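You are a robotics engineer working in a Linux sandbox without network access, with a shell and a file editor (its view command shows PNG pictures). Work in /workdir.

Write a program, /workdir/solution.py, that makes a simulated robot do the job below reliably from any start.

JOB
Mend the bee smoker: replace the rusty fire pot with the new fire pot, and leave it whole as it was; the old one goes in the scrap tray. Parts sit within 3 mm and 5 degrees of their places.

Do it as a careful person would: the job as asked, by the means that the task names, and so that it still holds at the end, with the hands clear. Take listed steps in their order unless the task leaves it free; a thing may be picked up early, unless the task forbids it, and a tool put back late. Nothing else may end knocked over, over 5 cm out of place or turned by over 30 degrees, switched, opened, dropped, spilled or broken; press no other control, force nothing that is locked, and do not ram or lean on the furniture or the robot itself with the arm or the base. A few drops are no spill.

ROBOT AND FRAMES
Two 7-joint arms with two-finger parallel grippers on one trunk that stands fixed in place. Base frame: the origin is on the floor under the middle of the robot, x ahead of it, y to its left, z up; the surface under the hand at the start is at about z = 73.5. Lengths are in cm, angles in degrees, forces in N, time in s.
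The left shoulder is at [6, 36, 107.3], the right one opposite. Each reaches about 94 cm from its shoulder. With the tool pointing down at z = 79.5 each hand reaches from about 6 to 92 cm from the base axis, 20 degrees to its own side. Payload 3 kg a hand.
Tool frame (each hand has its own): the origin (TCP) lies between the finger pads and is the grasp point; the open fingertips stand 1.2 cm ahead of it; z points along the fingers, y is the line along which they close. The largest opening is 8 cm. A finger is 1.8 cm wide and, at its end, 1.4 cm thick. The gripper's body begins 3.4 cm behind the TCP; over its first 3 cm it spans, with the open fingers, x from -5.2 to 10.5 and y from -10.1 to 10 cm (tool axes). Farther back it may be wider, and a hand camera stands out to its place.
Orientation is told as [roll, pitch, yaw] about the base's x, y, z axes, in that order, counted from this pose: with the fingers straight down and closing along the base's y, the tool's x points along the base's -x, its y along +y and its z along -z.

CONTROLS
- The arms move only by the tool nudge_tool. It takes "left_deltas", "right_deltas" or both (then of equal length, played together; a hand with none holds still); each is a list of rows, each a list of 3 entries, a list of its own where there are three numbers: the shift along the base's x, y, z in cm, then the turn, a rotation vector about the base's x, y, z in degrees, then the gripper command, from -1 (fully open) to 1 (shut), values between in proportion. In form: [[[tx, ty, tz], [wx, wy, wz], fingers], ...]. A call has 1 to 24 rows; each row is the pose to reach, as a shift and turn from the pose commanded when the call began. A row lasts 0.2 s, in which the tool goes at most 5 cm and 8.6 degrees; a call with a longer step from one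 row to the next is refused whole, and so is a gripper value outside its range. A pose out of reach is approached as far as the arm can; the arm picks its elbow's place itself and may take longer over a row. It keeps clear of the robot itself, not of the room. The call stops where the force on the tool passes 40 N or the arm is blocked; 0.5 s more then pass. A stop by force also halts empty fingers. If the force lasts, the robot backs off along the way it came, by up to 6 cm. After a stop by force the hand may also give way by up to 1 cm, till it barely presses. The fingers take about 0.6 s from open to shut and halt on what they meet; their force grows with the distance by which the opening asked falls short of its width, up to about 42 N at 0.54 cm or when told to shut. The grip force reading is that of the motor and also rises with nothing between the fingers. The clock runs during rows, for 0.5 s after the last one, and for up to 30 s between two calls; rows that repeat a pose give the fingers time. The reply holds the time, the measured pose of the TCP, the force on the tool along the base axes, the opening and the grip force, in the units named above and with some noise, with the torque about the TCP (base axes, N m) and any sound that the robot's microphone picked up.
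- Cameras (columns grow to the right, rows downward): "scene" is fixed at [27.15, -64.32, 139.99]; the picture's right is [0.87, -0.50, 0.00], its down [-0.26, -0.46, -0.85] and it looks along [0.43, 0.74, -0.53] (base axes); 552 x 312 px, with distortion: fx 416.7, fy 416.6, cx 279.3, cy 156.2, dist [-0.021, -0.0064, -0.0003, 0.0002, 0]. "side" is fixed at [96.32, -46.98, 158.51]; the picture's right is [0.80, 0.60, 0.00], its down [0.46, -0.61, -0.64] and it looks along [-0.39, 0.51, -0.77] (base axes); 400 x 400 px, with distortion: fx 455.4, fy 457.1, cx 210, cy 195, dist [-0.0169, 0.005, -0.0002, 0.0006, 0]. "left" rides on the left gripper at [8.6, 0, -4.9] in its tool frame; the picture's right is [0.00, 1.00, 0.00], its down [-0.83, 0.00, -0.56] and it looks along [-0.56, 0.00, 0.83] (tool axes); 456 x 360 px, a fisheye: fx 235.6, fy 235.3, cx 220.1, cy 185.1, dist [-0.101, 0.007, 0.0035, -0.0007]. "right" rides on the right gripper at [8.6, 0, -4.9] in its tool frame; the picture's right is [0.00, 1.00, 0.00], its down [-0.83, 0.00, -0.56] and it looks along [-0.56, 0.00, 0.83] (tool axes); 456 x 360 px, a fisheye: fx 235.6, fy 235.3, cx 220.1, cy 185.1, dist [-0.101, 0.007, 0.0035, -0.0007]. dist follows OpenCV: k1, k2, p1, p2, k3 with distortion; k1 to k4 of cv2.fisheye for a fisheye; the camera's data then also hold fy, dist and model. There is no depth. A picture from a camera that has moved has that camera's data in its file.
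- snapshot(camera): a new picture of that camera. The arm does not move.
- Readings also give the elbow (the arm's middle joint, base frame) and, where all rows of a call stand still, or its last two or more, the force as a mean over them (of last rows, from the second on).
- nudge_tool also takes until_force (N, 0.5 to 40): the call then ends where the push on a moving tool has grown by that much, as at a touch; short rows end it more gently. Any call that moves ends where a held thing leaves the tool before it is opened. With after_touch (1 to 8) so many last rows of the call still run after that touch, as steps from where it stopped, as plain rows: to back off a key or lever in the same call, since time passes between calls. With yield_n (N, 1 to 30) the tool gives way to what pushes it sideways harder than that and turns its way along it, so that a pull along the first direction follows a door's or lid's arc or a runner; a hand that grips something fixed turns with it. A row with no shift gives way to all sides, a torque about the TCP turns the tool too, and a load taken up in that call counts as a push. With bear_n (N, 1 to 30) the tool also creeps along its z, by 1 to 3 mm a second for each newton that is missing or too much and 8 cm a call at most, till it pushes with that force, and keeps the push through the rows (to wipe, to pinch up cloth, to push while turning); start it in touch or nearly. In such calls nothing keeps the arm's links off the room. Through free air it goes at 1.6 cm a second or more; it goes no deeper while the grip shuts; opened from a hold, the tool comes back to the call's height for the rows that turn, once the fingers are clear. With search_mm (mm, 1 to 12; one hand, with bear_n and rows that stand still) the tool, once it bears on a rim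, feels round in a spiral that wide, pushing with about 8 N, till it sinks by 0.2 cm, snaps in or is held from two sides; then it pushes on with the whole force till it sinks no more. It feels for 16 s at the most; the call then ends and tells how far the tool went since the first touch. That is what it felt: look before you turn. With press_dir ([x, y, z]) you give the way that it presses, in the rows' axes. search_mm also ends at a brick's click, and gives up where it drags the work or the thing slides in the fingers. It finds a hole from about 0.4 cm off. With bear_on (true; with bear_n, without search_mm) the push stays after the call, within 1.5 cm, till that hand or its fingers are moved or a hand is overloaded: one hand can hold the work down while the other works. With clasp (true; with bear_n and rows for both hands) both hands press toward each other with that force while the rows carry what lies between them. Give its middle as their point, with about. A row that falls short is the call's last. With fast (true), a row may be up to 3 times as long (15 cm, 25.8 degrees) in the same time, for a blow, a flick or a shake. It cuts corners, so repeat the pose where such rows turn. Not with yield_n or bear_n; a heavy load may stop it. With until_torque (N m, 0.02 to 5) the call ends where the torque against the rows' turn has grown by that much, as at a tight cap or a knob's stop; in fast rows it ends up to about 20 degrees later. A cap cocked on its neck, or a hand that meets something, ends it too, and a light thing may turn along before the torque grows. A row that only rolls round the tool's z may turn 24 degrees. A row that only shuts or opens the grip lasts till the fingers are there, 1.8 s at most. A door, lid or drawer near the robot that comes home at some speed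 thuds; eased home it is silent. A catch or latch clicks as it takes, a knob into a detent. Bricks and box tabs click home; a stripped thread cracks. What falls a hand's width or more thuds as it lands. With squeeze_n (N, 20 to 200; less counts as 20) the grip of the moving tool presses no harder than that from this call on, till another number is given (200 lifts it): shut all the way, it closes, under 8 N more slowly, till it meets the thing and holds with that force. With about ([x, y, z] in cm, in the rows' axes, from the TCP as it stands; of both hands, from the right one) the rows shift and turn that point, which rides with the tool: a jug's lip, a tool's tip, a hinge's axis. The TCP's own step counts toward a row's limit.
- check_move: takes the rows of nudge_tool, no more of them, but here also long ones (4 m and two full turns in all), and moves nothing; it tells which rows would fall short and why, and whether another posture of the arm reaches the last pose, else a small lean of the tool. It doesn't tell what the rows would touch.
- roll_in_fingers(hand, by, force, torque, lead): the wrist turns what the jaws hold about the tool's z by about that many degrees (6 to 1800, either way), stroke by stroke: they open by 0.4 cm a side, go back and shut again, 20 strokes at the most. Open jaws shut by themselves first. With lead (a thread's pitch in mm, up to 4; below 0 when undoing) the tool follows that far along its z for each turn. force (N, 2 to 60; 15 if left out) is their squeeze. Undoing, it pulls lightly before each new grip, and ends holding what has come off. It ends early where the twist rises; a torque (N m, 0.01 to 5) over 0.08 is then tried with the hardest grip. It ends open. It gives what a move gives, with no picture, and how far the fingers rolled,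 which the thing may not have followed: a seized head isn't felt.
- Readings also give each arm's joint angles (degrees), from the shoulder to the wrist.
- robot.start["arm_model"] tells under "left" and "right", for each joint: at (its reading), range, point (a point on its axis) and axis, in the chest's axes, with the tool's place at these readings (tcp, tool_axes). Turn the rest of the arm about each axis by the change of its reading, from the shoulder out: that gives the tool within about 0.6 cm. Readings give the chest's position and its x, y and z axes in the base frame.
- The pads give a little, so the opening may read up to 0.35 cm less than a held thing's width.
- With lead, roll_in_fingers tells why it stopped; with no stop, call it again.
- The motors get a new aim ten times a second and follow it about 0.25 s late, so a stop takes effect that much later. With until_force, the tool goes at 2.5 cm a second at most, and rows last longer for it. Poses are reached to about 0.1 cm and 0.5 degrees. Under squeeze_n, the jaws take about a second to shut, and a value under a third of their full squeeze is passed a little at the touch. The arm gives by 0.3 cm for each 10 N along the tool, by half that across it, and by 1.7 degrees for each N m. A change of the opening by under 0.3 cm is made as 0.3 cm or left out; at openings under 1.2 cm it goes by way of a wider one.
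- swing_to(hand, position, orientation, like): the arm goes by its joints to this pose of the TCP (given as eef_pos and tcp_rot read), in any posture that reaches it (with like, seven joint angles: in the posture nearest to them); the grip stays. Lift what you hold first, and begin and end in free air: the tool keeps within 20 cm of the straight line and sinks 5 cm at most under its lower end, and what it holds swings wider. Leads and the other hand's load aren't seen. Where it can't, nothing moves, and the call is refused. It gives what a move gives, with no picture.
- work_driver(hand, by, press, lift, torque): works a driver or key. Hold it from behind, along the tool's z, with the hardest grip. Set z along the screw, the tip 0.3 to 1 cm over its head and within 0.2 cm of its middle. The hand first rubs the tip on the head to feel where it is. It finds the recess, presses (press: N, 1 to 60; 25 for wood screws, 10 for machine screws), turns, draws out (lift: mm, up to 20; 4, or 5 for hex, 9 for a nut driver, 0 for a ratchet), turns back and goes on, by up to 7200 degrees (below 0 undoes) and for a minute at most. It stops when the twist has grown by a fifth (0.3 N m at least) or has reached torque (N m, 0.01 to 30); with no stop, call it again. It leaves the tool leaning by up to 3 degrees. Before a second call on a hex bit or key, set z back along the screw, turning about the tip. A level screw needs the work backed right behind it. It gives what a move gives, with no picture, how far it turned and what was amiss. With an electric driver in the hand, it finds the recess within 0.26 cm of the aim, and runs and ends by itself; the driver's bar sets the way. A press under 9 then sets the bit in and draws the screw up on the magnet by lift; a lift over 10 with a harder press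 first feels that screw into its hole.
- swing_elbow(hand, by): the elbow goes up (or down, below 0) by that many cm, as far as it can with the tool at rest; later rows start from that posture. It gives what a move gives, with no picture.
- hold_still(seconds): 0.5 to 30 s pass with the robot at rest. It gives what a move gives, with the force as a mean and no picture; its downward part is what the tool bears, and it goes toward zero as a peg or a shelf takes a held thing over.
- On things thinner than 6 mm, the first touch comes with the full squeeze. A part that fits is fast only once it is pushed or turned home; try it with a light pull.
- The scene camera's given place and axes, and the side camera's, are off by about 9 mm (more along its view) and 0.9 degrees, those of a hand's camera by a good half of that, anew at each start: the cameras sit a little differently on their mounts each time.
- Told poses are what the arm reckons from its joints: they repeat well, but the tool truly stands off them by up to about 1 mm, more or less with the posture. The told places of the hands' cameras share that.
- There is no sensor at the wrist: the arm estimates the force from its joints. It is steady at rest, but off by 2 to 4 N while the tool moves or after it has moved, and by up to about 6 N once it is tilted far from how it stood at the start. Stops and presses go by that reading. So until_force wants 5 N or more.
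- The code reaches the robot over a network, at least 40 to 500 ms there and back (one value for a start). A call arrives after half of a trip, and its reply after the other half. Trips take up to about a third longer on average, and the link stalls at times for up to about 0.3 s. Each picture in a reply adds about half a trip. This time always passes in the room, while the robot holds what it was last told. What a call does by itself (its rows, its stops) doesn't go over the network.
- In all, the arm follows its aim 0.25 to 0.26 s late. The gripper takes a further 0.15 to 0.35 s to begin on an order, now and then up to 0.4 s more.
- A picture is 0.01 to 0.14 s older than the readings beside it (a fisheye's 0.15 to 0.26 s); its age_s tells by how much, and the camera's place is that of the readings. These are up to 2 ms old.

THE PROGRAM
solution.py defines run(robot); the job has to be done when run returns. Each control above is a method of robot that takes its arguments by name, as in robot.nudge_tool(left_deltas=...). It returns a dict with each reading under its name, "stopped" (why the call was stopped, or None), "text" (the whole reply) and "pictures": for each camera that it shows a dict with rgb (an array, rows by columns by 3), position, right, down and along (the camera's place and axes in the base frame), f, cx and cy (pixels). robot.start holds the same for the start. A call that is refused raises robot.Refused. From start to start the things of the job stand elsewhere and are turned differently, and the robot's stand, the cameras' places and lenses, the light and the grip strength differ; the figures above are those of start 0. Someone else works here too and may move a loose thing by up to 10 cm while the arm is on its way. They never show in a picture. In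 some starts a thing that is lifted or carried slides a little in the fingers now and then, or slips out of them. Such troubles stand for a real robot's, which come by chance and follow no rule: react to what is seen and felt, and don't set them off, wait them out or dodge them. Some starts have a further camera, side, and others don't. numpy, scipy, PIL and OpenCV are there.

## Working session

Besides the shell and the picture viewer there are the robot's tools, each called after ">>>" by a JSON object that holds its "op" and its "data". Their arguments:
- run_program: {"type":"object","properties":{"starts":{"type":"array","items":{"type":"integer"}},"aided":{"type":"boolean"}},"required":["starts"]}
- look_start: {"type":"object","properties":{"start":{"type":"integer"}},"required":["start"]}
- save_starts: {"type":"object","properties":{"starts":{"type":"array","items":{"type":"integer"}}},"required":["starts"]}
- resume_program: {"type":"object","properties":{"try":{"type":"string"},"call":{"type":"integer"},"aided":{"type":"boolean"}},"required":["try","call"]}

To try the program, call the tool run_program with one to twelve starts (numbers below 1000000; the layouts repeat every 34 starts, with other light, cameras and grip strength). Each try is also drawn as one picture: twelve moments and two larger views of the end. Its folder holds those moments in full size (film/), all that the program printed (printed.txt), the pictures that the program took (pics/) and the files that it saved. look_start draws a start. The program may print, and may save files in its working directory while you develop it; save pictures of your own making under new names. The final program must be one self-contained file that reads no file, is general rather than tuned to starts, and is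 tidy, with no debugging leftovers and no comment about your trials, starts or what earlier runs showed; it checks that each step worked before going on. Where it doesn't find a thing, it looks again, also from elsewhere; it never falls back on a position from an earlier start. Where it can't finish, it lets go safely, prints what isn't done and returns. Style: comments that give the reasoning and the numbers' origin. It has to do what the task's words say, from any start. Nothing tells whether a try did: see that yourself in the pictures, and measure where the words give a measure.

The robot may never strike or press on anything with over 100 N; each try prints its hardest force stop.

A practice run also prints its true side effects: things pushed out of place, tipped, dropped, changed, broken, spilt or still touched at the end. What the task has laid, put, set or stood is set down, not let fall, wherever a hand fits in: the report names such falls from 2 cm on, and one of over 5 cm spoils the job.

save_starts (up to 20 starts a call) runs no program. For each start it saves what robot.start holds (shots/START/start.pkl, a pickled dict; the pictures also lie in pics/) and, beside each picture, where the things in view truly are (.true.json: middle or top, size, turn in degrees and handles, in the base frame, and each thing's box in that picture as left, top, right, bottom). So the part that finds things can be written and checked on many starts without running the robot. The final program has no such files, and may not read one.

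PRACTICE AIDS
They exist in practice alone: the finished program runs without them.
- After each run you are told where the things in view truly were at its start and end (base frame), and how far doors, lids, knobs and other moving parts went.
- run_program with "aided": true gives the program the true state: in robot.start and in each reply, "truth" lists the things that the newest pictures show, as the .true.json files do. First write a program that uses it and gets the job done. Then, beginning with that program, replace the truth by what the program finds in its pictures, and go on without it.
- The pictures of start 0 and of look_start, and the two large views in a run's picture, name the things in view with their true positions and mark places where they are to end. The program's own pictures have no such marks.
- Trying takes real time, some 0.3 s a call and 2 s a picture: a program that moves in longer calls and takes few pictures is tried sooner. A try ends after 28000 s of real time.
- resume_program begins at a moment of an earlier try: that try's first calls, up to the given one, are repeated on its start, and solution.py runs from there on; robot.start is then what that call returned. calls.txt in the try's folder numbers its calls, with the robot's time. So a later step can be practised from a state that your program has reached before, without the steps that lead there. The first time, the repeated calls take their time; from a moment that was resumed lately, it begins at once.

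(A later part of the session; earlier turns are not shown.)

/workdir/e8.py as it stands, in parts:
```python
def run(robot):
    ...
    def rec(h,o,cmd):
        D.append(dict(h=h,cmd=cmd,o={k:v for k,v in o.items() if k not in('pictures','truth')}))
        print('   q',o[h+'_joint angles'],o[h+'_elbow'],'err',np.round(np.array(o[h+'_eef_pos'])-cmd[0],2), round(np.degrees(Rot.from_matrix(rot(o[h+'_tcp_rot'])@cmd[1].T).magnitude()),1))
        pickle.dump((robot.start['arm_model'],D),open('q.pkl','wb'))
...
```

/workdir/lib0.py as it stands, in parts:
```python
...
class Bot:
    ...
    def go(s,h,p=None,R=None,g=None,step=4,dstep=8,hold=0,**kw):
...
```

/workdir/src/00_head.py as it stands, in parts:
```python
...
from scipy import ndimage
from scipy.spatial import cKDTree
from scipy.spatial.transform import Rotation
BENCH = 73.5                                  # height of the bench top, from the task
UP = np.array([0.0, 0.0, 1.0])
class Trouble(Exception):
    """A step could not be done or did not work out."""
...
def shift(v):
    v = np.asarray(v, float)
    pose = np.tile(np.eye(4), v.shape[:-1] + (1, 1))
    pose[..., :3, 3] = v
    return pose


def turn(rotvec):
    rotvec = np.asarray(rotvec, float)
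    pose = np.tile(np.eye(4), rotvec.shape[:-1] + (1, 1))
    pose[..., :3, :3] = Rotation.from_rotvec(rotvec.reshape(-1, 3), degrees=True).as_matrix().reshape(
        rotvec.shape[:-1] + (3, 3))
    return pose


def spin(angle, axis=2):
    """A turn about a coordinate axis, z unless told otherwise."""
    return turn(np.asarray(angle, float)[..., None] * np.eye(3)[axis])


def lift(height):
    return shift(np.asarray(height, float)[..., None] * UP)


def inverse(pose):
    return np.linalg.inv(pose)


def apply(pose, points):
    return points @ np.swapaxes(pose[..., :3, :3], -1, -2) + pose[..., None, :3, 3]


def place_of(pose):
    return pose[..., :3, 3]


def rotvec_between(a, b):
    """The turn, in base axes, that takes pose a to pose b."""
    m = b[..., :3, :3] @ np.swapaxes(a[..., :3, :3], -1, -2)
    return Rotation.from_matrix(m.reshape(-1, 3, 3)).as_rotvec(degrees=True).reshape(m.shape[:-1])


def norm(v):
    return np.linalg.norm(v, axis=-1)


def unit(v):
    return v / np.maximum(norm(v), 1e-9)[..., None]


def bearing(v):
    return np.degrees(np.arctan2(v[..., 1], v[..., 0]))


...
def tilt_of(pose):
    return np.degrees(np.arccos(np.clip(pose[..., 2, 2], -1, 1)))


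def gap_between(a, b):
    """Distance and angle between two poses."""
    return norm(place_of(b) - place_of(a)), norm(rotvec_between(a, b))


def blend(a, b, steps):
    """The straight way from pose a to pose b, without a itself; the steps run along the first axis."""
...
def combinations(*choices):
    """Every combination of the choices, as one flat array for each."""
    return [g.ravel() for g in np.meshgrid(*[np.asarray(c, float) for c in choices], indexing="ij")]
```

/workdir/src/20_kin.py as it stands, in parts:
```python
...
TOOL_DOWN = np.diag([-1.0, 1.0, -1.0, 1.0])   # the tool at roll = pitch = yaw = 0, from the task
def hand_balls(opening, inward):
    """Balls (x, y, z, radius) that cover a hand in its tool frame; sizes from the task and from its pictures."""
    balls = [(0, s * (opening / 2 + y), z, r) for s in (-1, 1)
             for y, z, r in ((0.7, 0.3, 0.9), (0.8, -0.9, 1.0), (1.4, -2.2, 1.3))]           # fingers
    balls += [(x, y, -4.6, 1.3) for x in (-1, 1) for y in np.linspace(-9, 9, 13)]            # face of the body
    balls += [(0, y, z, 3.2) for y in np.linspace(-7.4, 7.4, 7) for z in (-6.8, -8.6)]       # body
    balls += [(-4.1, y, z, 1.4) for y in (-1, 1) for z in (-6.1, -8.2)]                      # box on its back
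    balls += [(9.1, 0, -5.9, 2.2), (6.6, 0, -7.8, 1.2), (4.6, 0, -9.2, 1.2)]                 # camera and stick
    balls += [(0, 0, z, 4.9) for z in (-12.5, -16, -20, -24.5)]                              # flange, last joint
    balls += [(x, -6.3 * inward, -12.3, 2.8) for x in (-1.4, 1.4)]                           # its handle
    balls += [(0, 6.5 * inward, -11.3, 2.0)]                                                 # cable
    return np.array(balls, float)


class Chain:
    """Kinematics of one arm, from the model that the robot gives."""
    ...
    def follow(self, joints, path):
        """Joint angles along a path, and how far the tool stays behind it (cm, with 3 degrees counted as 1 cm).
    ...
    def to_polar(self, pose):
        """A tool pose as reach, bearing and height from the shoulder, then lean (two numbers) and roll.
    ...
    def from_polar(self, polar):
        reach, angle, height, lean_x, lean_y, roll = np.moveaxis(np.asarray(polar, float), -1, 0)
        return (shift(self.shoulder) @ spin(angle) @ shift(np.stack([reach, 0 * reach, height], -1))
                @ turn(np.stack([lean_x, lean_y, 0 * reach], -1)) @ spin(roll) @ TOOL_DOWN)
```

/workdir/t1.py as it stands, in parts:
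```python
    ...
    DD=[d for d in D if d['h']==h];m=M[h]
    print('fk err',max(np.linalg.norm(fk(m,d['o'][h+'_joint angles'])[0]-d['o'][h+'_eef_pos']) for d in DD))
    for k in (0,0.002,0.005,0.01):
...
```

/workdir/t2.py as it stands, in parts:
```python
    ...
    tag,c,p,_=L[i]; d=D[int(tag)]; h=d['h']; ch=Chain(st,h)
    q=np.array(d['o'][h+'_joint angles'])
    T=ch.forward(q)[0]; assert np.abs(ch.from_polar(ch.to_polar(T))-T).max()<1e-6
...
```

View /workdir/v/a.png

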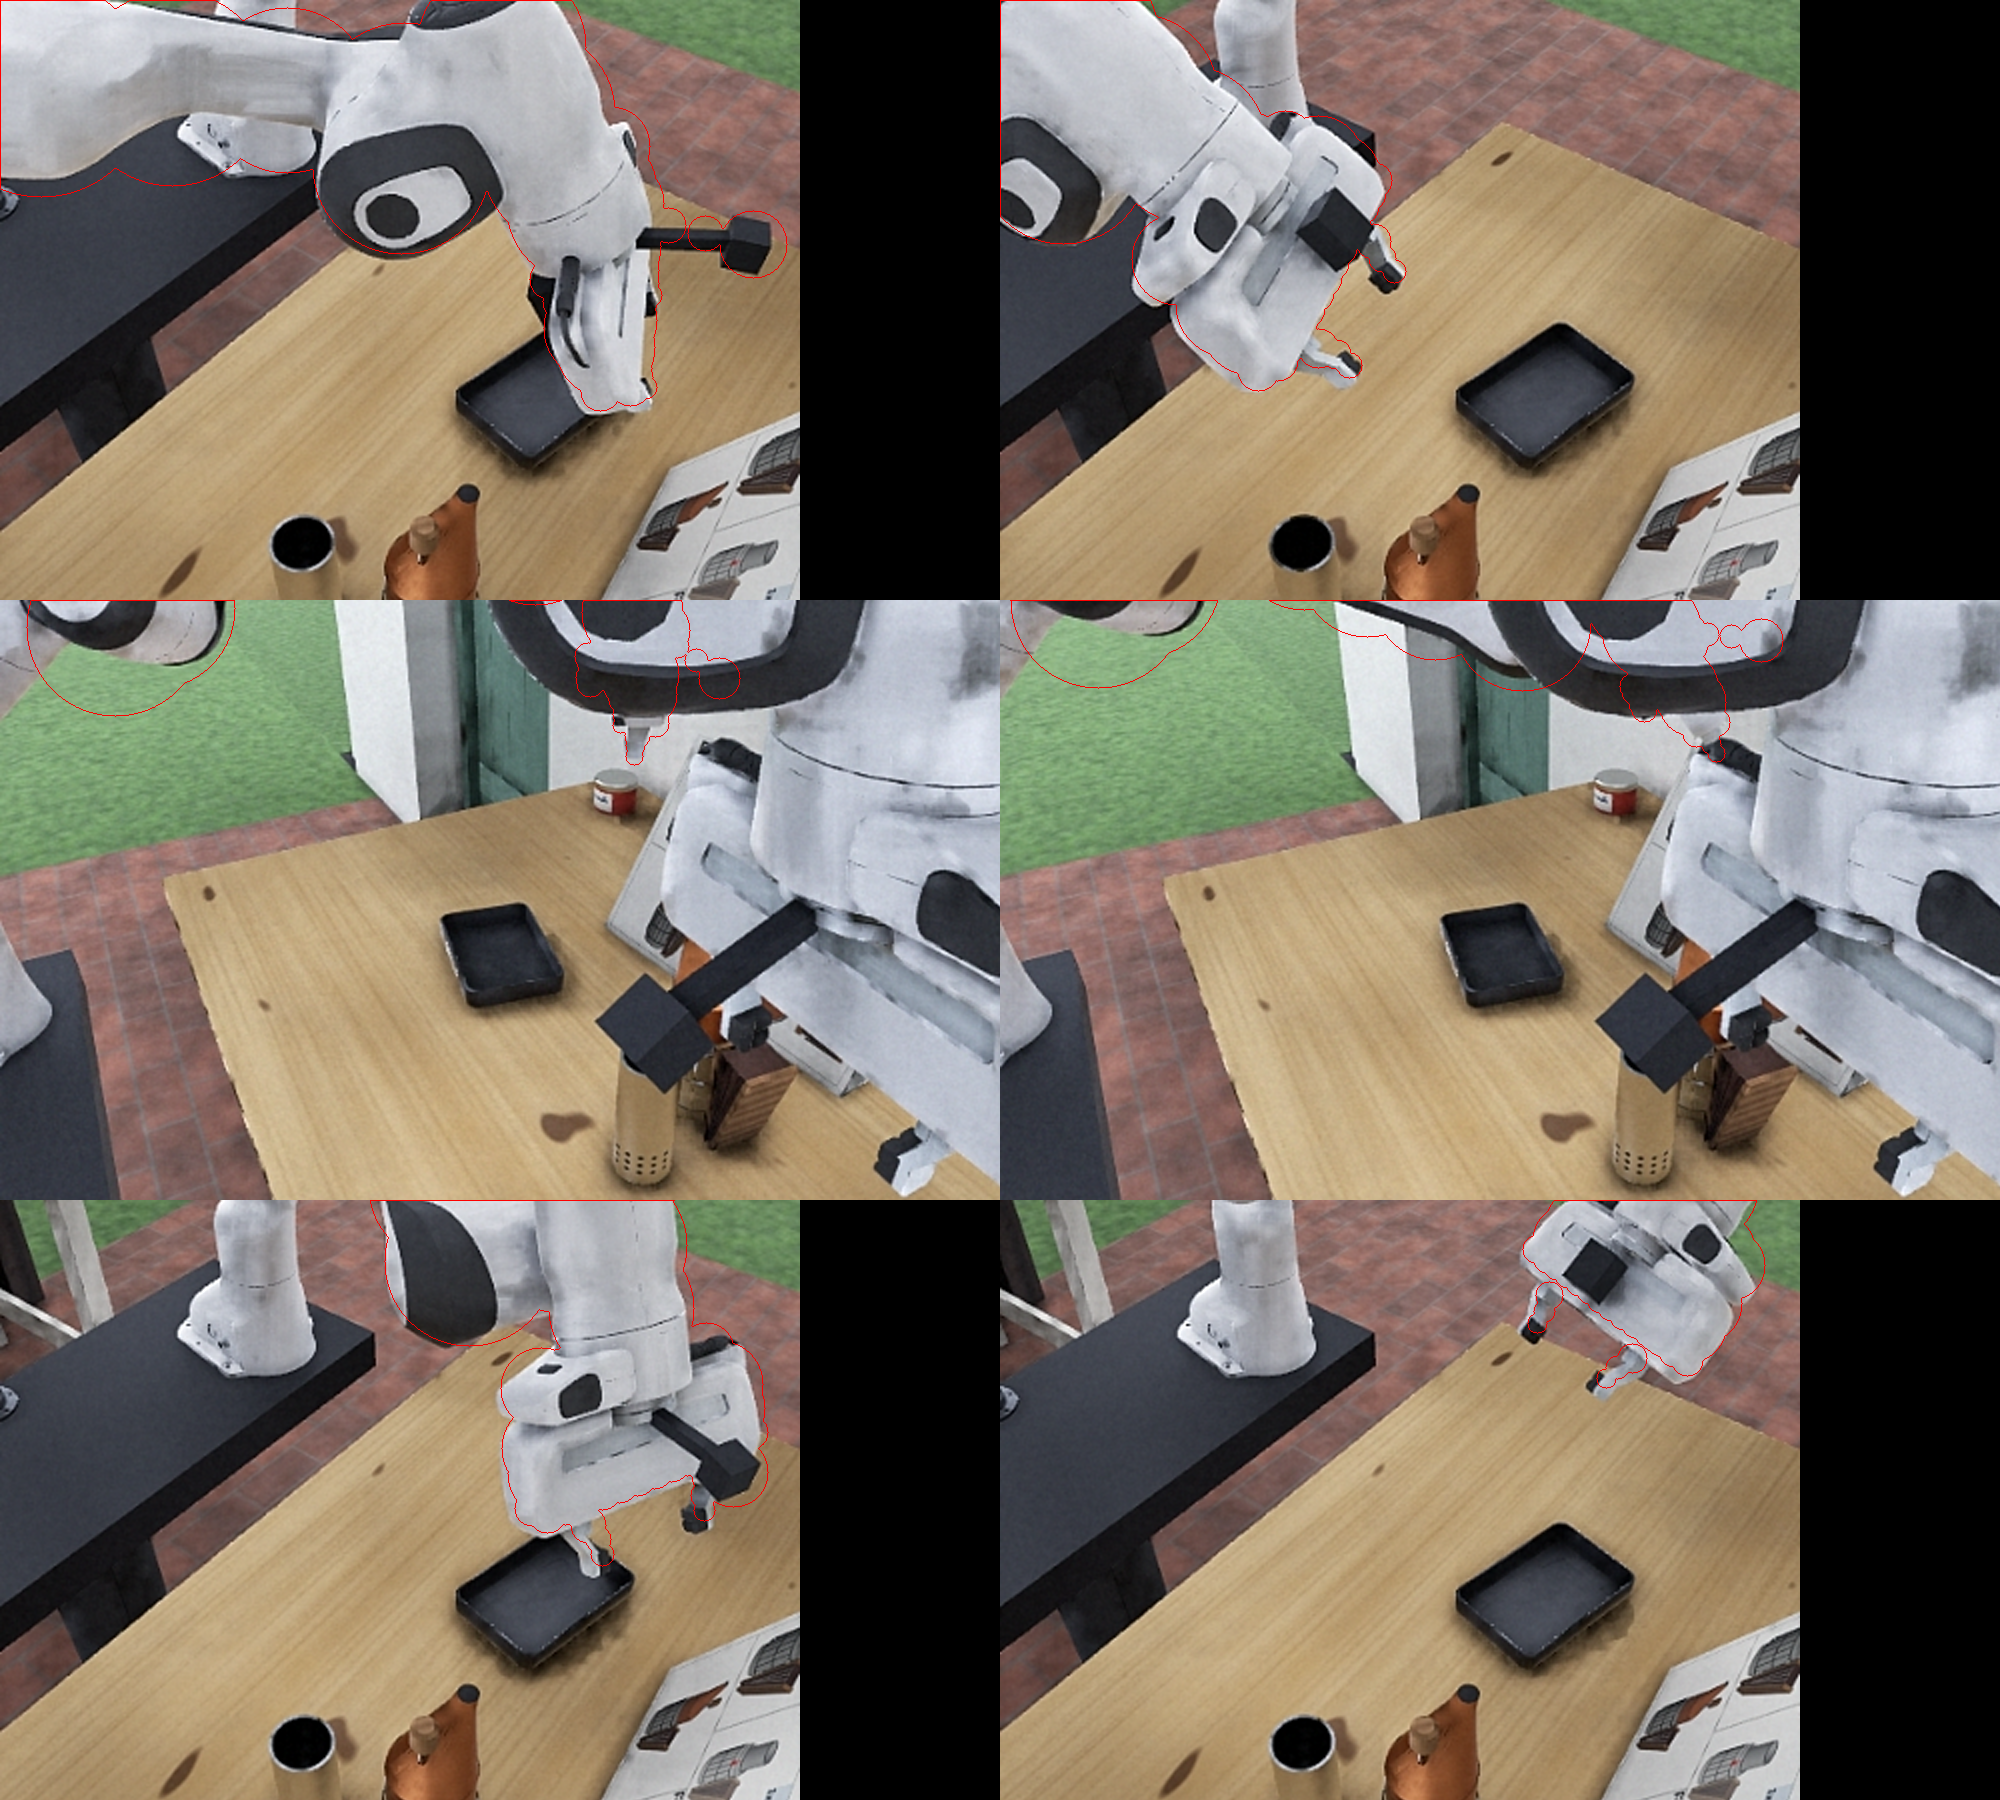

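```bash
cd /workdir && sed -i 's/from scipy.spatial import cKDTree/from scipy.spatial import ConvexHull, cKDTree/' src/00_head.py && cat > src/10_things.py <<'E'
# ---------------------------------------------------------------- the things of the job
# Each thing is a few convex parts in a frame of its own, z up, origin under its axis. The sizes are measured
# from pictures of the parts. The smoker's x points from the can to the bellows; the nozzle shares that frame's
# directions, so its spout lies at -x.

POT_RADIUS, POT_HEIGHT = 2.95, 14.5
CAN_FLOOR, CAN_RIM = 0.4, 12.8
NOZZLE_SEAT = 11.5                            # height of the nozzle's lower edge when it is home
KNOB = np.array([1.25, 0.0, 10.6])            # middle of the wooden knob
KNOB_RADIUS = 1.13
TRAY_FLOOR = 0.4


def ring(radius, z, x=0.0):
    a = np.linspace(0, 2 * np.pi, 48, endpoint=False)
    return np.stack([x + radius * np.cos(a), radius * np.sin(a), z + 0 * a], -1)


def prism(outline, half_width):
    """An outline of (x, z) points drawn out along y."""
    return np.array([(x, y, z) for x, z in outline for y in (-half_width, half_width)], float)


def box(x, y, z):
    return np.stack(combinations(x, y, z), -1)


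class Solid:
    """A convex part that takes up room and hides what is behind it."""

    def __init__(self, *corners):
        self.corners = np.concatenate(corners)
        hull = ConvexHull(self.corners)
        self.planes = np.unique(hull.equations.round(5), axis=0)
        a, b = combinations(np.linspace(0, 1, 40), np.linspace(0, 1, 40))
        weights = np.stack([a, b, 1 - a - b], -1)[a + b < 1.001]
        skin = (weights @ self.corners[hull.simplices]).reshape(-1, 3)
        self.skin = skin[np.unique((skin / 0.6).round(), axis=0, return_index=True)[1]]


class Thing:
    def __init__(self, name, solids, outlines=(), grip=None, width=None):
        self.name, self.solids, self.outlines = name, solids, outlines
        self.grip, self.width = grip, width     # the point to hold it by and its width there
        self.skin = np.concatenate([s.skin for s in solids])
        self.local = None                       # its pose in the base frame, or in the tool frame while held
        self.holder = None

    @property
    def pose(self):
        return self.local if self.holder is None else self.holder.pose @ self.local

    def put(self, pose, holder=None):
        self.holder, self.local = holder, pose if holder is None else inverse(holder.pose) @ pose


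def make_pot(name):
    return Thing(name, [Solid(ring(POT_RADIUS, 0), ring(POT_RADIUS, POT_HEIGHT))],
                 grip=UP * (POT_HEIGHT - 0.6), width=2 * POT_RADIUS)


def make_smoker():
    return Thing("smoker", [Solid(ring(3.85, 0), ring(3.85, NOZZLE_SEAT)),
                            Solid(ring(3.55, NOZZLE_SEAT), ring(3.55, CAN_RIM)),
                            Solid(prism([(5.4, 0), (6.9, 0), (11.3, 12.4), (10.8, 12.6), (5.4, 12.8)], 2.92))])


def make_nozzle():
    return Thing("nozzle", [Solid(ring(3.8, 0), ring(3.8, 4)), Solid(ring(3.8, 4), ring(0.95, 10.85, -3.9)),
                            Solid(ring(0.35, 6, KNOB[0]), ring(0.35, 9.3, KNOB[0])),
                            Solid(ring(KNOB_RADIUS, 9.3, KNOB[0]), ring(KNOB_RADIUS, 12, KNOB[0]))],
                 grip=KNOB, width=2 * KNOB_RADIUS)


def make_tray():
    walls = [Solid(box((s * 9.2, s * 9.5), (-6.5, 6.5), (0, 3))) for s in (-1, 1)]
    walls += [Solid(box((-9.5, 9.5), (s * 6.2, s * 6.5), (0, 3))) for s in (-1, 1)]
    return Thing("scrap tray", walls)


def make_leaflet():
    return Thing("leaflet", [Solid(prism([(0, 0), (19.3, 0), (15.5, 26.5), (14.5, 26.5)], 21))])


E
cat > src/30_motion.py <<'E'
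# ---------------------------------------------------------------- moving the arms

FULL_OPENING = 8.0
ROW_SHIFT, ROW_TURN = 4.5, 8.0                # a little under the 5 cm and 8.6 degrees that a row may hold


def want(value, enough):
    """A cost that is 0 where the value is enough and grows to 1 where it has come down to nothing."""
    return np.clip(1 - value / enough, 0, 3) ** 2


class Arm:
    """One arm: its readings, and the rows that move it."""

    def __init__(self, robot, side, listen):
        self.robot, self.side, self.listen = robot, side, listen
        self.chain = Chain(robot.start, side)
        self.read(robot.start)
        self.fingers = 1 - 2 * self.opening / FULL_OPENING
        self.mount = inverse(self.pose) @ camera_pose(robot.start["pictures"][side])

    def read(self, reply):
        self.pose = shift(reply[self.side + "_eef_pos"])
        self.pose[:3, :3] = Rotation.from_euler("xyz", reply[self.side + "_tcp_rot"], degrees=True).as_matrix()
        self.pose = self.pose @ TOOL_DOWN
        self.joints = np.array(reply[self.side + "_joint angles"], float)
        self.opening = reply[self.side + "_width"]
        self.force = np.array(reply[self.side + "_force"], float)

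    def balls(self):
        return self.chain.balls(self.joints, self.opening)

    def play(self, poses, **options):
        """Sends the poses as rows, counted from the measured pose. Returns the last reply."""
        for first in range(0, len(poses), 20):
            part = np.asarray(poses[first:first + 20])
            rows = [[move.tolist(), twist.tolist(), float(self.fingers)] for move, twist in
                    zip(place_of(part) - place_of(self.pose), rotvec_between(self.pose, part))]
            reply = self.robot.nudge_tool(**{self.side + "_deltas": rows}, **options)
            self.listen(reply)
            if reply["stopped"] or gap_between(self.pose, part[-1])[0] > 2:
                break
        return reply

    def trace(self, path, pace=1.0, **options):
        """Goes along the path at this share of the top speed, starting and ending gently."""
        path = np.concatenate([self.pose[None], path])
        far, angle = gap_between(path[:-1], path[1:])
        along = np.concatenate([[0], np.cumsum(np.maximum(far / ROW_SHIFT, angle / ROW_TURN) + 1e-6)])
        count = int(np.ceil(along[-1] / pace)) + 2
        speed = np.minimum(np.minimum(np.arange(1, count + 1), np.arange(count, 0, -1)), 2)
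        at = np.interp(np.cumsum(speed) / speed.sum() * along[-1], along, np.arange(len(path)))
        index = np.minimum(at.astype(int), len(path) - 2)
        a, b, share = path[index], path[index + 1], (at - index)[:, None]
        poses = turn(share * rotvec_between(a, b)) @ a
        poses[:, :3, 3] = place_of(a) + share * (place_of(b) - place_of(a))
        return self.play(np.concatenate([poses, poses[-1:]]), **options)

    def glide(self, goal, pace=0.5, **options):
        return self.trace(goal[None], pace, **options)

    def settle(self, goal):
        """Goes straight to a pose nearby and takes out what is left of the error."""
        for _ in range(3):
            far, angle = gap_between(self.pose, goal)
            if far < 0.08 and angle < 0.4:
                return
            if self.glide(goal)["stopped"]:
                break
        if max(np.array(gap_between(self.pose, goal)) / (0.4, 1.5)) > 1:
            raise Trouble(f"the {self.side} hand did not get to its place")

    def set_fingers(self, opening):
        """Opens or shuts the fingers and waits for them; they start up to 0.75 s late and take 0.6 s."""
        self.fingers = 1 - 2 * opening / FULL_OPENING
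        if opening == 0 or abs(self.opening - opening) > 0.3:
            self.play([self.pose] * 5)


class Room:
    """What an arm has to keep clear of. Things that it is meant to come near are kept apart from the rest."""

    def __init__(self, things, other_arm=None, near=()):
        def tree(group):
            return cKDTree(np.concatenate([[[0, 0, -999.0]]] + [apply(t.pose, t.skin) for t in group]))
        known = [t for t in things if t.local is not None]
        self.far, self.near = tree([t for t in known if t not in near]), tree([t for t in known if t in near])
        self.other = None if other_arm is None else other_arm.balls()

    @staticmethod
    def gaps(tree, centres, radii):
        return np.minimum(tree.query(centres, distance_upper_bound=radii.max() + 6)[0] - radii, 6).min(-1)

    def clearances(self, centres, radii):
        """The least gap to the far things and to the near ones; the bench counts among the near."""
        far = self.gaps(self.far, centres, radii)
        if self.other is not None:
            far = np.minimum(far, gap_of_balls(centres, radii, *self.other) - 1.5)
        over_bench = (centres[..., 2] - radii - BENCH).min(-1)
        return far, np.minimum(self.gaps(self.near, centres, radii), over_bench / 2)


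def gap_of_balls(a, a_radii, b, b_radii):
    square = (a * a).sum(-1)[..., None] + (b * b).sum(-1)[..., None, :] - 2 * a @ np.swapaxes(b, -1, -2)
    return (np.sqrt(np.maximum(square, 0)) - a_radii[:, None] - b_radii).min((-1, -2))


def sweep(chain, a, b, steps):
    """The way from tool pose a to b that is straight in the arm's polar numbers, without a itself."""
    a, b = np.broadcast_arrays(chain.to_polar(a), chain.to_polar(b))
    return chain.from_polar(np.linspace(a, b, steps + 1)[1:])


def rate(arm, stations, room, opening):
    """Weighs candidates, each a row of stations for the tool (stations x candidates). Gives their costs,
    infinite where out of reach or in the way of something, and the joint angles at the stations."""
    chain = arm.chain
    cost, track = np.zeros(stations.shape[1]), np.tile(arm.joints, stations.shape[:2] + (1,))
    alive = np.flatnonzero((norm(place_of(stations) - 20 * stations[..., :3, 2] - chain.shoulder) < 81).all(0))
    before, joints = arm.pose, arm.joints
    for k, station in enumerate(stations):
        if not len(alive):
            break
        way, lag = chain.follow(joints, sweep(chain, before, station[alive], 4 if k else 8))
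        slack = chain.slack(way[-1])
        far, near = room.clearances(*chain.balls(way[-1], opening))
        cost[alive] = np.maximum(cost[alive], 2 * want(far, 4.5) + want(near, 1.3) + want(slack, 22))
        track[k, alive] = way[-1]
        good = (lag[-1] < 0.2) & (slack > 4) & (far > 0.8) & (near > -0.1)
        alive, before, joints = alive[good], station[alive[good]], way[-1][good]
    return np.where(np.isin(np.arange(len(cost)), alive), cost, np.inf), track


def find_way(arm, goal, room, load=None):
    """A clear path to the goal: straight if that is roomy, else by way of a raised or drawn-in stretch."""
    chain = arm.chain
    height, back = combinations([0, 97, 103, 109, 115, 121], [0, 6, 14, 24])
    ends = np.tile(chain.to_polar(np.stack([arm.pose, goal]))[:, None], (1, len(back), 1))
    ends[..., 0] = np.maximum(ends[..., 0] - back, np.minimum(ends[..., 0], 42))
    ends[..., 2] = np.maximum(ends[..., 2], height - chain.shoulder[2])
    a, b = chain.from_polar(ends)
    paths = np.concatenate([blend(arm.pose, a, 8), sweep(chain, a, b, 24), blend(b, goal, 8)])
    track, lag = chain.follow(arm.joints, paths)
    gap = np.minimum(*room.clearances(*chain.balls(track, arm.opening)))
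    if load is not None:
        points = apply(paths @ load.local, load.skin[::12])
        gap = np.minimum(gap, room.gaps(room.far, points, np.zeros(1)))
        gap = np.minimum(gap, points[..., 2].min(-1) - BENCH)
    length = gap_between(paths[:-1], paths[1:])[0].sum(0) + gap_between(arm.pose, paths[0])[0]
    least = min(1.0, gap[0].max() - 0.3, gap[-1].max() - 0.3)
    slack = chain.slack(track)
    cost = length / 100 + 4 * want(gap, 5).mean(0) + want(gap.min(0), 3) + want(slack, 15).max(0)
    cost[(lag.max(0) > 0.6) | (gap.min(0) < least)] = np.inf
    return paths[:, np.argmin(cost)] if np.isfinite(cost.min()) else None


E
cat > src/25_cam.py <<'E'
def camera_pose(picture):
    pose = shift(picture["position"])
    pose[:3, :3] = Rotation.from_matrix(np.array([picture[k] for k in ("right", "down", "along")]).T).as_matrix()
    return pose


E
cat > src/50_job.py <<'E'
# ---------------------------------------------------------------- the job

HOVER = 6.0                                   # the hand stops this far over a grasp to look at it
SPARE = 1.1                                   # room between each open finger and what it is to take


def grasps_of(thing, leans):
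    """Tool poses in the thing's frame. Knob and pots are round, so the fingers may close across them in any
    direction, and the tool may lean about that direction. Also gives each one's direction and lean."""
    direction, lean = combinations(np.arange(0, 360, 15), leans)
    return shift(thing.grip) @ spin(direction) @ spin(lean, axis=1) @ TOOL_DOWN, direction, lean


class Job:
    def __init__(self, robot):
        self.robot = robot
        self.arms = [Arm(robot, side, self.listen) for side in ("left", "right")]
        self.smoker, self.nozzle, self.tray, self.leaflet = make_smoker(), make_nozzle(), make_tray(), make_leaflet()
        self.old_pot, self.new_pot = make_pot("rusty fire pot"), make_pot("new fire pot")
        self.things = [self.smoker, self.nozzle, self.old_pot, self.new_pot, self.tray, self.leaflet]
        self.eyes = Eyes(self)

    def listen(self, reply):
        for arm in self.arms:
            arm.read(reply)

    def other(self, arm):
        return self.arms[arm is self.arms[0]]

    def load_of(self, arm):
        return next((t for t in self.things if t.holder is arm), None)

    def room(self, arm=None, near=(), without=()):
        things = [t for t in self.things if t not in without and (arm is None or t.holder is not arm)]
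        return Room(things, None if arm is None else self.other(arm), near)

    # ------------------------------------------------------------ getting about

    def travel(self, arm, goal):
        path = find_way(arm, goal, self.room(arm), self.load_of(arm))
        if path is None:
            raise Trouble(f"no clear way for the {arm.side} hand")
        reply = arm.trace(path, 0.9 if self.load_of(arm) is None else 0.6)
        if reply["stopped"] or gap_between(arm.pose, goal)[0] > 1.5:
            raise Trouble(f"the {arm.side} hand was stopped on its way")

    def camera_stations(self, arm, places, target):
        """Tool poses that put the camera at these places, upright, looking at the target."""
        along = unit(target - places)
        right = unit(np.cross(UP, along))
        camera = shift(places)
        camera[:, :3, :3] = np.stack([right, np.cross(along, right), along], -1)
        return camera @ inverse(arm.mount)

    def go_to_best(self, arm, stations, cost):
        cost = cost + 3 * rate(arm, stations[None], self.room(arm), FULL_OPENING)[0]
        for best in np.argsort(cost)[:4]:
            if np.isfinite(cost[best]) and find_way(arm, stations[best], self.room(arm)) is not None:
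                return self.travel(arm, stations[best])
        raise Trouble(f"no free place for the {arm.side} hand")

    def view_from(self, arm, target, side=0, distance=32, slope=55):
        """Brings the camera about that far from the target, so many degrees round from the arm's own side."""
        d_side, d_distance, d_slope = combinations([-40, -20, 0, 20, 40], [0, 6, 12], [-12, 0, 12, 22])
        angle = bearing(arm.chain.shoulder - target) + arm.chain.inward * side + d_side
        offset = (spin(angle) @ spin(-slope - d_slope, axis=1))[:, :3, 0] * (distance + d_distance)[:, None]
        self.go_to_best(arm, self.camera_stations(arm, target + offset, target),
                        (d_side / 40) ** 2 + (d_distance / 12) ** 2 + (d_slope / 20) ** 2)

    def stand_by(self, arm):
        """Draws the arm back to its own side, from where its camera still has the smoker in sight."""
        target = place_of(self.smoker.pose) + UP * CAN_RIM
        x, y, z = combinations([38, 46], [44, 50, 56], [110, 116])
        places = np.stack([x, -arm.chain.inward * y, z], -1)
        if norm(places - place_of(arm.pose @ arm.mount)).min() > 1:
            self.go_to_best(arm, self.camera_stations(arm, places, target),
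                            want(np.abs(places[:, 1] - target[1]), 60) + (y - 44) / 100 + (z - 110) / 100)

    # ------------------------------------------------------------ choosing grasps and places

    def free_spots(self, thing):
        """A few roomy places on the bare bench, in reach of both arms."""
        x, y = combinations(np.arange(40, 76, 3), np.arange(-36, 37, 3))
        spots = np.stack([x, y, BENCH + 0 * x], -1)
        spots = spots[self.eyes.bare_bench(spots)]
        others = np.concatenate([apply(t.pose, t.skin) for t in self.things if t is not thing and t.local is not None])
        gap = cKDTree(others[:, :2]).query(spots[:, :2])[0]
        reach = np.max([norm((spots - arm.chain.shoulder)[:, :2]) for arm in self.arms], 0)
        cost = 3 * want(gap, 20) + np.maximum(reach - 72, 0) / 20 + norm(spots - place_of(self.smoker.pose)) / 100
        cost[gap < 7] = np.inf
        chosen = []
        while len(chosen) < 4 and np.isfinite(cost).any():
            chosen.append(spots[np.argmin(cost)])
            cost[norm(spots - chosen[-1]) < 9] = np.inf
        if not chosen:
            raise Trouble("no free place on the bench")
        return shift(np.array(chosen))

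    def grasp_cost(self, arm, poses):
        """An upright tool with the camera high up has the best view and the most even hold."""
        return ((180 - tilt_of(poses)) / 60) ** 2 + want((poses @ arm.mount)[..., 2, 3] - poses[..., 2, 3] + 3, 6) + (
            np.abs(arm.chain.to_polar(poses)[..., 5] - 45 * arm.chain.inward) / 300) ** 2

    def plan_drop(self, arm, thing, in_hand, places, free_turn, clear, into):
        """The best of the places, and of the turns about the vertical if those are free, for what the arm holds."""
        index, angle = combinations(range(len(places)), np.arange(0, 360, 15) if free_turn else [0])
        goals = places[index.astype(int)] @ spin(angle)
        tools = goals @ inverse(in_hand)
        cost = rate(arm, np.stack([lift(clear) @ tools, tools]), self.room(arm, into, [thing]), thing.width + 2 * SPARE)[0]
        cost += np.abs(arm.chain.to_polar(tools)[:, 5] - arm.chain.to_polar(arm.pose)[5]) / 300 + index / 20
        return goals[np.argmin(cost)] if np.isfinite(cost.min()) else None

    def plan_pick(self, thing, places, free_turn, clear_from, clear_to, out_of=(), into=()):
        """The arm and the grasp that suit both where the thing is and one of the places where it is to go."""
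        upright = tilt_of(thing.pose) < 30
        grasps = grasps_of(thing, [0, -12, 12, -25, 25, -40, 40, -55, 55] if upright else
                           [s * a for a in (35, 50, 65, 80, 95, 110) for s in (-1, 1)])[0]
        best = (np.inf, None, None)
        opening = min(thing.width + 2 * SPARE, FULL_OPENING)
        for arm in self.arms:
            tools = thing.pose @ grasps
            cost = rate(arm, np.stack([lift(max(clear_from, HOVER)) @ tools, tools]),
                        self.room(None, [thing, *out_of]), opening)[0]
            cost += self.grasp_cost(arm, tools) + (np.abs(tools[:, 2, 1]) / 0.3) ** 2
            short = np.argsort(cost)[:40]
            short = short[np.isfinite(cost[short])]
            if not len(short):
                continue
            which, index, angle = combinations(short, range(len(places)), np.arange(0, 360, 30) if free_turn else [0])
            which = which.astype(int)
            tools = places[index.astype(int)] @ spin(angle) @ grasps[which]
            total = cost[which] + self.grasp_cost(arm, tools) + rate(
                arm, np.stack([lift(clear_to) @ tools, tools]), self.room(None, into, [thing]), opening)[0]
            if total.min() < best[0]:
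                best = (total.min(), arm, grasps[which[np.argmin(total)]])
        return best

    def rocking(self, angle):
        """The nozzle tipped toward its spout, about that side of its lower edge, in the smoker's frame."""
        hinge = shift([-3.6, 0, NOZZLE_SEAT])
        return hinge @ spin(-np.asarray(angle, float), axis=1) @ inverse(hinge) @ lift(NOZZLE_SEAT)

    def plan_pull(self):
        """One hand for the knob and one to hold the bellows down, clear of each other."""
        body = self.smoker.pose
        grasps, direction, _ = grasps_of(self.nozzle, [0, -12, 12, -25, 25, -40, 40, -55, 55, -65, 65])
        pulls = np.stack([lift(HOVER) @ self.nozzle.pose @ grasps, self.nozzle.pose @ grasps,
                          body @ self.rocking(12) @ grasps, lift(HOVER) @ self.nozzle.pose @ grasps])
        x, heading, lean, roll = combinations([7.3, 8.3], np.arange(0, 360, 15), [25, 40, 55, 68], [0, 90, 180, 270])
        presses = spin(heading) @ spin(lean, axis=1) @ spin(roll) @ TOOL_DOWN
        presses = body @ shift(np.stack([x, 0 * x, CAN_RIM + 0.6 + 0 * x], -1)) @ presses @ lift(-0.6)
        presses = np.stack([lift(HOVER) @ presses, lift(1.2) @ presses, presses])
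        best = (np.inf,)
        for puller in self.arms:
            holder = self.other(puller)
            room = self.room(None, [self.smoker, self.nozzle, self.old_pot])
            pull_cost, pull_track = rate(puller, pulls[:2], room, self.nozzle.width + 2 * SPARE)
            more_cost, more_track = rate(puller, pulls[2:], self.room(None, [self.smoker], [self.nozzle]), 2.2)
            pull_cost = np.maximum(pull_cost, more_cost) + self.grasp_cost(puller, pulls[1]) / 2
            pull_cost += want(np.abs(np.sin(np.radians(direction))), 0.7)
            pull_track = np.concatenate([pull_track, more_track[:1]])
            press_cost, press_track = rate(holder, presses[:2], room, 0.0)
            press_cost += (x - 7.3) * 0.3 + (lean / 100) ** 2 + want(
                (presses[2] @ holder.mount)[:, 2, 3] - presses[2, :, 2, 3] + 6, 8)
            a, b = np.argsort(pull_cost)[:60], np.argsort(press_cost)[:120]
            pull_balls = puller.chain.balls(pull_track[:, a], 4.4)
            press_balls = holder.chain.balls(press_track[1, b], 0.0)
            for i, k in enumerate(a):
                gap = gap_of_balls(pull_balls[0][:, i, None], pull_balls[1], *press_balls).min(0)
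                total = np.where(gap > 2.4, pull_cost[k] + press_cost[b] + 3 * want(gap - 1.5, 4.5), np.inf)
                if total.min() < best[0]:
                    j = np.argmin(total)
                    best = (total[j], puller, grasps[k], inverse(body) @ presses[2, b[j]])
                    self.note = (pull_cost[k], press_cost[b[j]], gap[j], direction[k], _[k], x[b[j]], heading[b[j]], lean[b[j]], roll[b[j]])
        return best


E
cat > build.sh <<'E'
#!/bin/bash
# build.sh out extra... : concatenates the sources
out=$1; shift
cat src/00_head.py src/10_things.py src/20_kin.py src/25_cam.py src/30_motion.py src/50_job.py "$@" > $out
E
chmod +x build.sh
cat > fake.py <<'E'
import pickle,json,glob,time,sys
class Eyes:
    def __init__(s,job): pass
    def bare_bench(s,spots): return spots[:,0]>42
class FakeRobot:
    def __init__(s,n):
        s.start=pickle.load(open(f'shots/{n}/start.pkl','rb'))
        s.T={}
        for f in glob.glob(f'shots/{n}/pics/*.true.json'):
            for t in json.load(open(f))['things']: s.T[t['name']]=t
def fakejob(n):
    r=FakeRobot(n); j=Job(r); T=r.T
    def P(t,off=0): return shift([*t['centre'][:2],BENCH])@spin(t['yaw'])@shift([off,0,0])
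    j.smoker.put(P(T['bee smoker'],-3.75)); j.nozzle.put(j.smoker.pose@lift(NOZZLE_SEAT)); j.old_pot.put(j.smoker.pose@lift(CAN_FLOOR))
    j.new_pot.put(P(T['new fire pot'])); j.tray.put(P(T['scrap tray']) if 'scrap tray' in T else shift([65,25,BENCH]))
    return j
if __name__=='__main__':
  for n in eval(sys.argv[1]):
    j=fakejob(n); t=time.time()
    b=j.plan_pull()
    s='%2d pull %.2f '%(n,b[0])+((b[1].side[0]+' '+str(np.round(j.note,1).tolist())) if np.isfinite(b[0]) else 'NONE')
    spots=j.free_spots(j.nozzle); j.nozzle.put(spots[0])
    def d(b,th): return '%.2f %s %2.0f'%(b[0],b[1].side[0],180-tilt_of(b[2])) if b[1] else 'NONE'
    b=j.plan_pick(j.old_pot,(j.tray.pose@lift(TRAY_FLOOR))[None],True,14,5,[j.smoker],[j.tray]); s+=' | old '+d(b,0)
    j.old_pot.put(j.tray.pose@lift(TRAY_FLOOR))
    b=j.plan_pick(j.new_pot,(j.smoker.pose@lift(CAN_FLOOR))[None],True,3,14,[],[j.smoker]); s+=' | new '+d(b,0)
    j.new_pot.put(j.smoker.pose@lift(CAN_FLOOR))
    b=j.plan_pick(j.nozzle,(j.smoker.pose@lift(NOZZLE_SEAT))[None],False,3,6,[],[j.smoker,j.new_pot]); s+=' | noz '+d(b,0)
    print(s,spots[0,:2,3],'%.0fs'%(time.time()-t),flush=True)
E
./build.sh /tmp/f.py fake.py; export OMP_NUM_THREADS=1; (python /tmp/f.py "range(17)" > /tmp/o1 2>&1 &  python /tmp/f.py "range(17,34)" > /tmp/o2 2>&1; wait); cat /tmp/o1 /tmp/o2
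```

```text
 0 pull 1.12 l [0.3, 0.5, 4.5, 30.0, -25.0, 7.3, 15.0, 68.0, 0.0] | old 0.22 r 12 | new 0.25 r  0 | noz 0.14 r  0 [46. -6.] 2s
 1 pull 1.39 r [0.2, 0.7, 4.2, 315.0, -12.0, 8.3, 330.0, 40.0, 180.0] | old 0.71 l 25 | new 0.24 r  0 | noz 0.20 r  0 [58.  3.] 2s
 2 pull 1.12 l [0.3, 0.5, 4.6, 30.0, -25.0, 7.3, 0.0, 68.0, 0.0] | old 0.22 l 12 | new 0.24 r  0 | noz 0.14 r  0 [52.  0.] 2s
 3 pull 1.57 r [0.2, 0.7, 3.9, 330.0, 0.0, 8.3, 345.0, 40.0, 180.0] | old 0.12 r  0 | new 0.24 r  0 | noz 0.21 r  0 [ 46. -18.] 2s
 4 pull 2.20 l [0.7, 0.5, 3.3, 60.0, -25.0, 7.3, 60.0, 68.0, 0.0] | old 0.19 l 12 | new 0.28 l 12 | noz 0.29 r 12 [ 52. -18.] 3s
 5 pull 1.11 l [0.3, 0.5, 4.6, 30.0, -25.0, 7.3, 0.0, 68.0, 0.0] | old 0.12 r  0 | new 0.21 r  0 | noz 0.15 r  0 [ 49. -12.] 3s
 6 pull 1.11 l [0.3, 0.5, 4.6, 330.0, -25.0, 7.3, 0.0, 68.0, 0.0] | old 0.12 l  0 | new 0.78 r 25 | noz 0.13 r  0 [46. -3.] 3s
 7 pull 2.19 r [0.2, 1.5, 4.2, 315.0, 0.0, 7.3, 300.0, 55.0, 180.0] | old 0.20 r 12 | new 0.24 r  0 | noz 0.15 r  0 [49. -6.] 3s
 8 pull 1.14 l [0.3, 0.5, 4.5, 30.0, -25.0, 7.3, 345.0, 68.0, 0.0] | old 0.21 l 12 | new 0.31 l 12 | noz 0.22 r 12 [55. -3.] 2s
 9 pull 1.11 l [0.3, 0.5, 4.6, 30.0, -25.0, 7.3, 0.0, 68.0, 0.0] | old 0.12 l  0 | new 0.24 l  0 | noz 0.18 r  0 [ 46. -21.] 3s
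10 pull 1.21 l [0.1, 1.0, 5.1, 315.0, -12.0, 7.3, 315.0, 55.0, 180.0] | old 0.12 l  0 | new 0.24 r  0 | noz 0.13 l  0 [ 52. -12.] 2s
11 pull 1.10 l [0.1, 0.9, 5.3, 315.0, -12.0, 7.3, 330.0, 55.0, 180.0] | old 0.12 l  0 | new 0.22 r  0 | noz 0.11 l  0 [43.  6.] 3s
12 pull 1.11 l [0.3, 0.5, 4.6, 30.0, -25.0, 7.3, 0.0, 68.0, 0.0] | old 0.12 l  0 | new 0.23 l  0 | noz 0.16 r  0 [ 43. -18.] 3s
13 pull 2.85 r [0.2, 1.6, 3.3, 315.0, 12.0, 7.3, 315.0, 55.0, 180.0] | old 0.20 r 12 | new 0.22 r  0 | noz 0.20 r  0 [46. -6.] 3s
14 pull 1.15 l [0.2, 0.9, 5.4, 330.0, 0.0, 7.3, 0.0, 55.0, 180.0] | old 0.12 l  0 | new 0.20 r  0 | noz 0.13 l  0 [ 52. -12.] 2s
15 pull 1.25 l [0.3, 0.7, 4.8, 330.0, -25.0, 8.3, 345.0, 40.0, 180.0] | old 0.12 l  0 | new 0.24 r  0 | noz 0.15 l  0 [ 49. -15.] 3s
16 pull 1.18 r [0.4, 0.5, 4.6, 330.0, -25.0, 7.3, 0.0, 68.0, 0.0] | old 0.12 l  0 | new 0.20 l  0 | noz 0.22 l  0 [ 43. -24.] 3s
17 pull 1.33 l [0.2, 0.8, 4.6, 45.0, -25.0, 8.3, 60.0, 68.0, 0.0] | old 0.12 l  0 | new 0.22 r  0 | noz 0.14 r  0 [43.  3.] 3s
18 pull 1.38 r [0.3, 0.8, 4.7, 330.0, -12.0, 8.3, 315.0, 40.0, 180.0] | old 0.12 l  0 | new 0.24 r  0 | noz 0.14 r  0 [43. -3.] 2s
19 pull 1.44 l [0.3, 0.7, 4.4, 30.0, -25.0, 8.3, 15.0, 40.0, 180.0] | old 0.12 l  0 | new 0.24 r  0 | noz 0.13 r  0 [49.  3.] 3s
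20 pull 1.11 l [0.3, 0.5, 4.6, 330.0, -25.0, 7.3, 0.0, 68.0, 0.0] | old 0.12 l  0 | new 0.23 r  0 | noz 0.15 l  0 [ 43. -21.] 3s
21 pull 2.29 l [0.5, 1.2, 4.1, 150.0, 40.0, 7.3, 285.0, 68.0, 90.0] | old 0.12 r  0 | new 0.21 r  0 | noz 0.17 r  0 [ 55. -15.] 2s
22 pull 1.12 l [0.3, 0.5, 4.6, 330.0, -25.0, 7.3, 0.0, 68.0, 0.0] | old 0.12 l  0 | new 0.21 r  0 | noz 0.12 r  0 [46. 15.] 3s
23 pull 1.11 l [0.3, 0.5, 4.6, 30.0, -25.0, 7.3, 0.0, 68.0, 0.0] | old 0.20 r 12 | new 0.24 r  0 | noz 0.13 r  0 [43.  3.] 3s
24 pull 1.11 l [0.3, 0.5, 4.6, 330.0, -25.0, 7.3, 0.0, 68.0, 0.0] | old 0.13 r  0 | new 0.21 l  0 | noz 0.16 l  0 [ 43. -30.] 3s
25 pull 3.74 r [0.6, 2.0, 3.3, 195.0, -25.0, 8.3, 300.0, 68.0, 180.0] | old 0.20 r 12 | new 0.31 r 12 | noz 0.25 r 12 [ 43. -18.] 2s
26 pull 1.44 l [0.7, 0.5, 4.7, 30.0, -40.0, 7.3, 0.0, 68.0, 0.0] | old 0.12 r  0 | new 0.24 r  0 | noz 0.16 r  0 [ 46. -18.] 2s
27 pull 1.10 l [0.3, 0.5, 4.6, 330.0, -25.0, 7.3, 0.0, 68.0, 0.0] | old 0.12 l  0 | new 0.32 l 12 | noz 0.13 l  0 [43. -9.] 2s
28 pull 1.54 l [0.3, 0.9, 4.5, 330.0, -25.0, 8.3, 0.0, 40.0, 180.0] | old 0.12 l  0 | new 0.24 l  0 | noz 0.13 r  0 [43. -6.] 2s
29 pull 1.17 l [0.2, 0.5, 4.3, 315.0, -25.0, 7.3, 330.0, 68.0, 0.0] | old 0.12 r  0 | new 0.20 r  0 | noz 0.11 l  0 [43.  9.] 3s
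30 pull 1.24 l [0.3, 0.9, 5.8, 330.0, -25.0, 7.3, 345.0, 55.0, 180.0] | old 0.13 r  0 | new 0.21 r  0 | noz 0.11 r  0 [43. 24.] 3s
31 pull 1.17 l [0.3, 0.8, 5.3, 330.0, -25.0, 8.3, 330.0, 68.0, 0.0] | old 0.21 l 12 | new 5.59 r 55 | noz 0.15 r  0 [52. -3.] 2s
32 pull inf NONE | old 0.61 r 25 | new 0.33 r 12 | noz 0.21 r 12 [43.  3.] 2s
33 pull inf NONE | old 0.20 l 12 | new 0.31 r 12 | noz 0.29 r 12 [49. -9.] 2s
```

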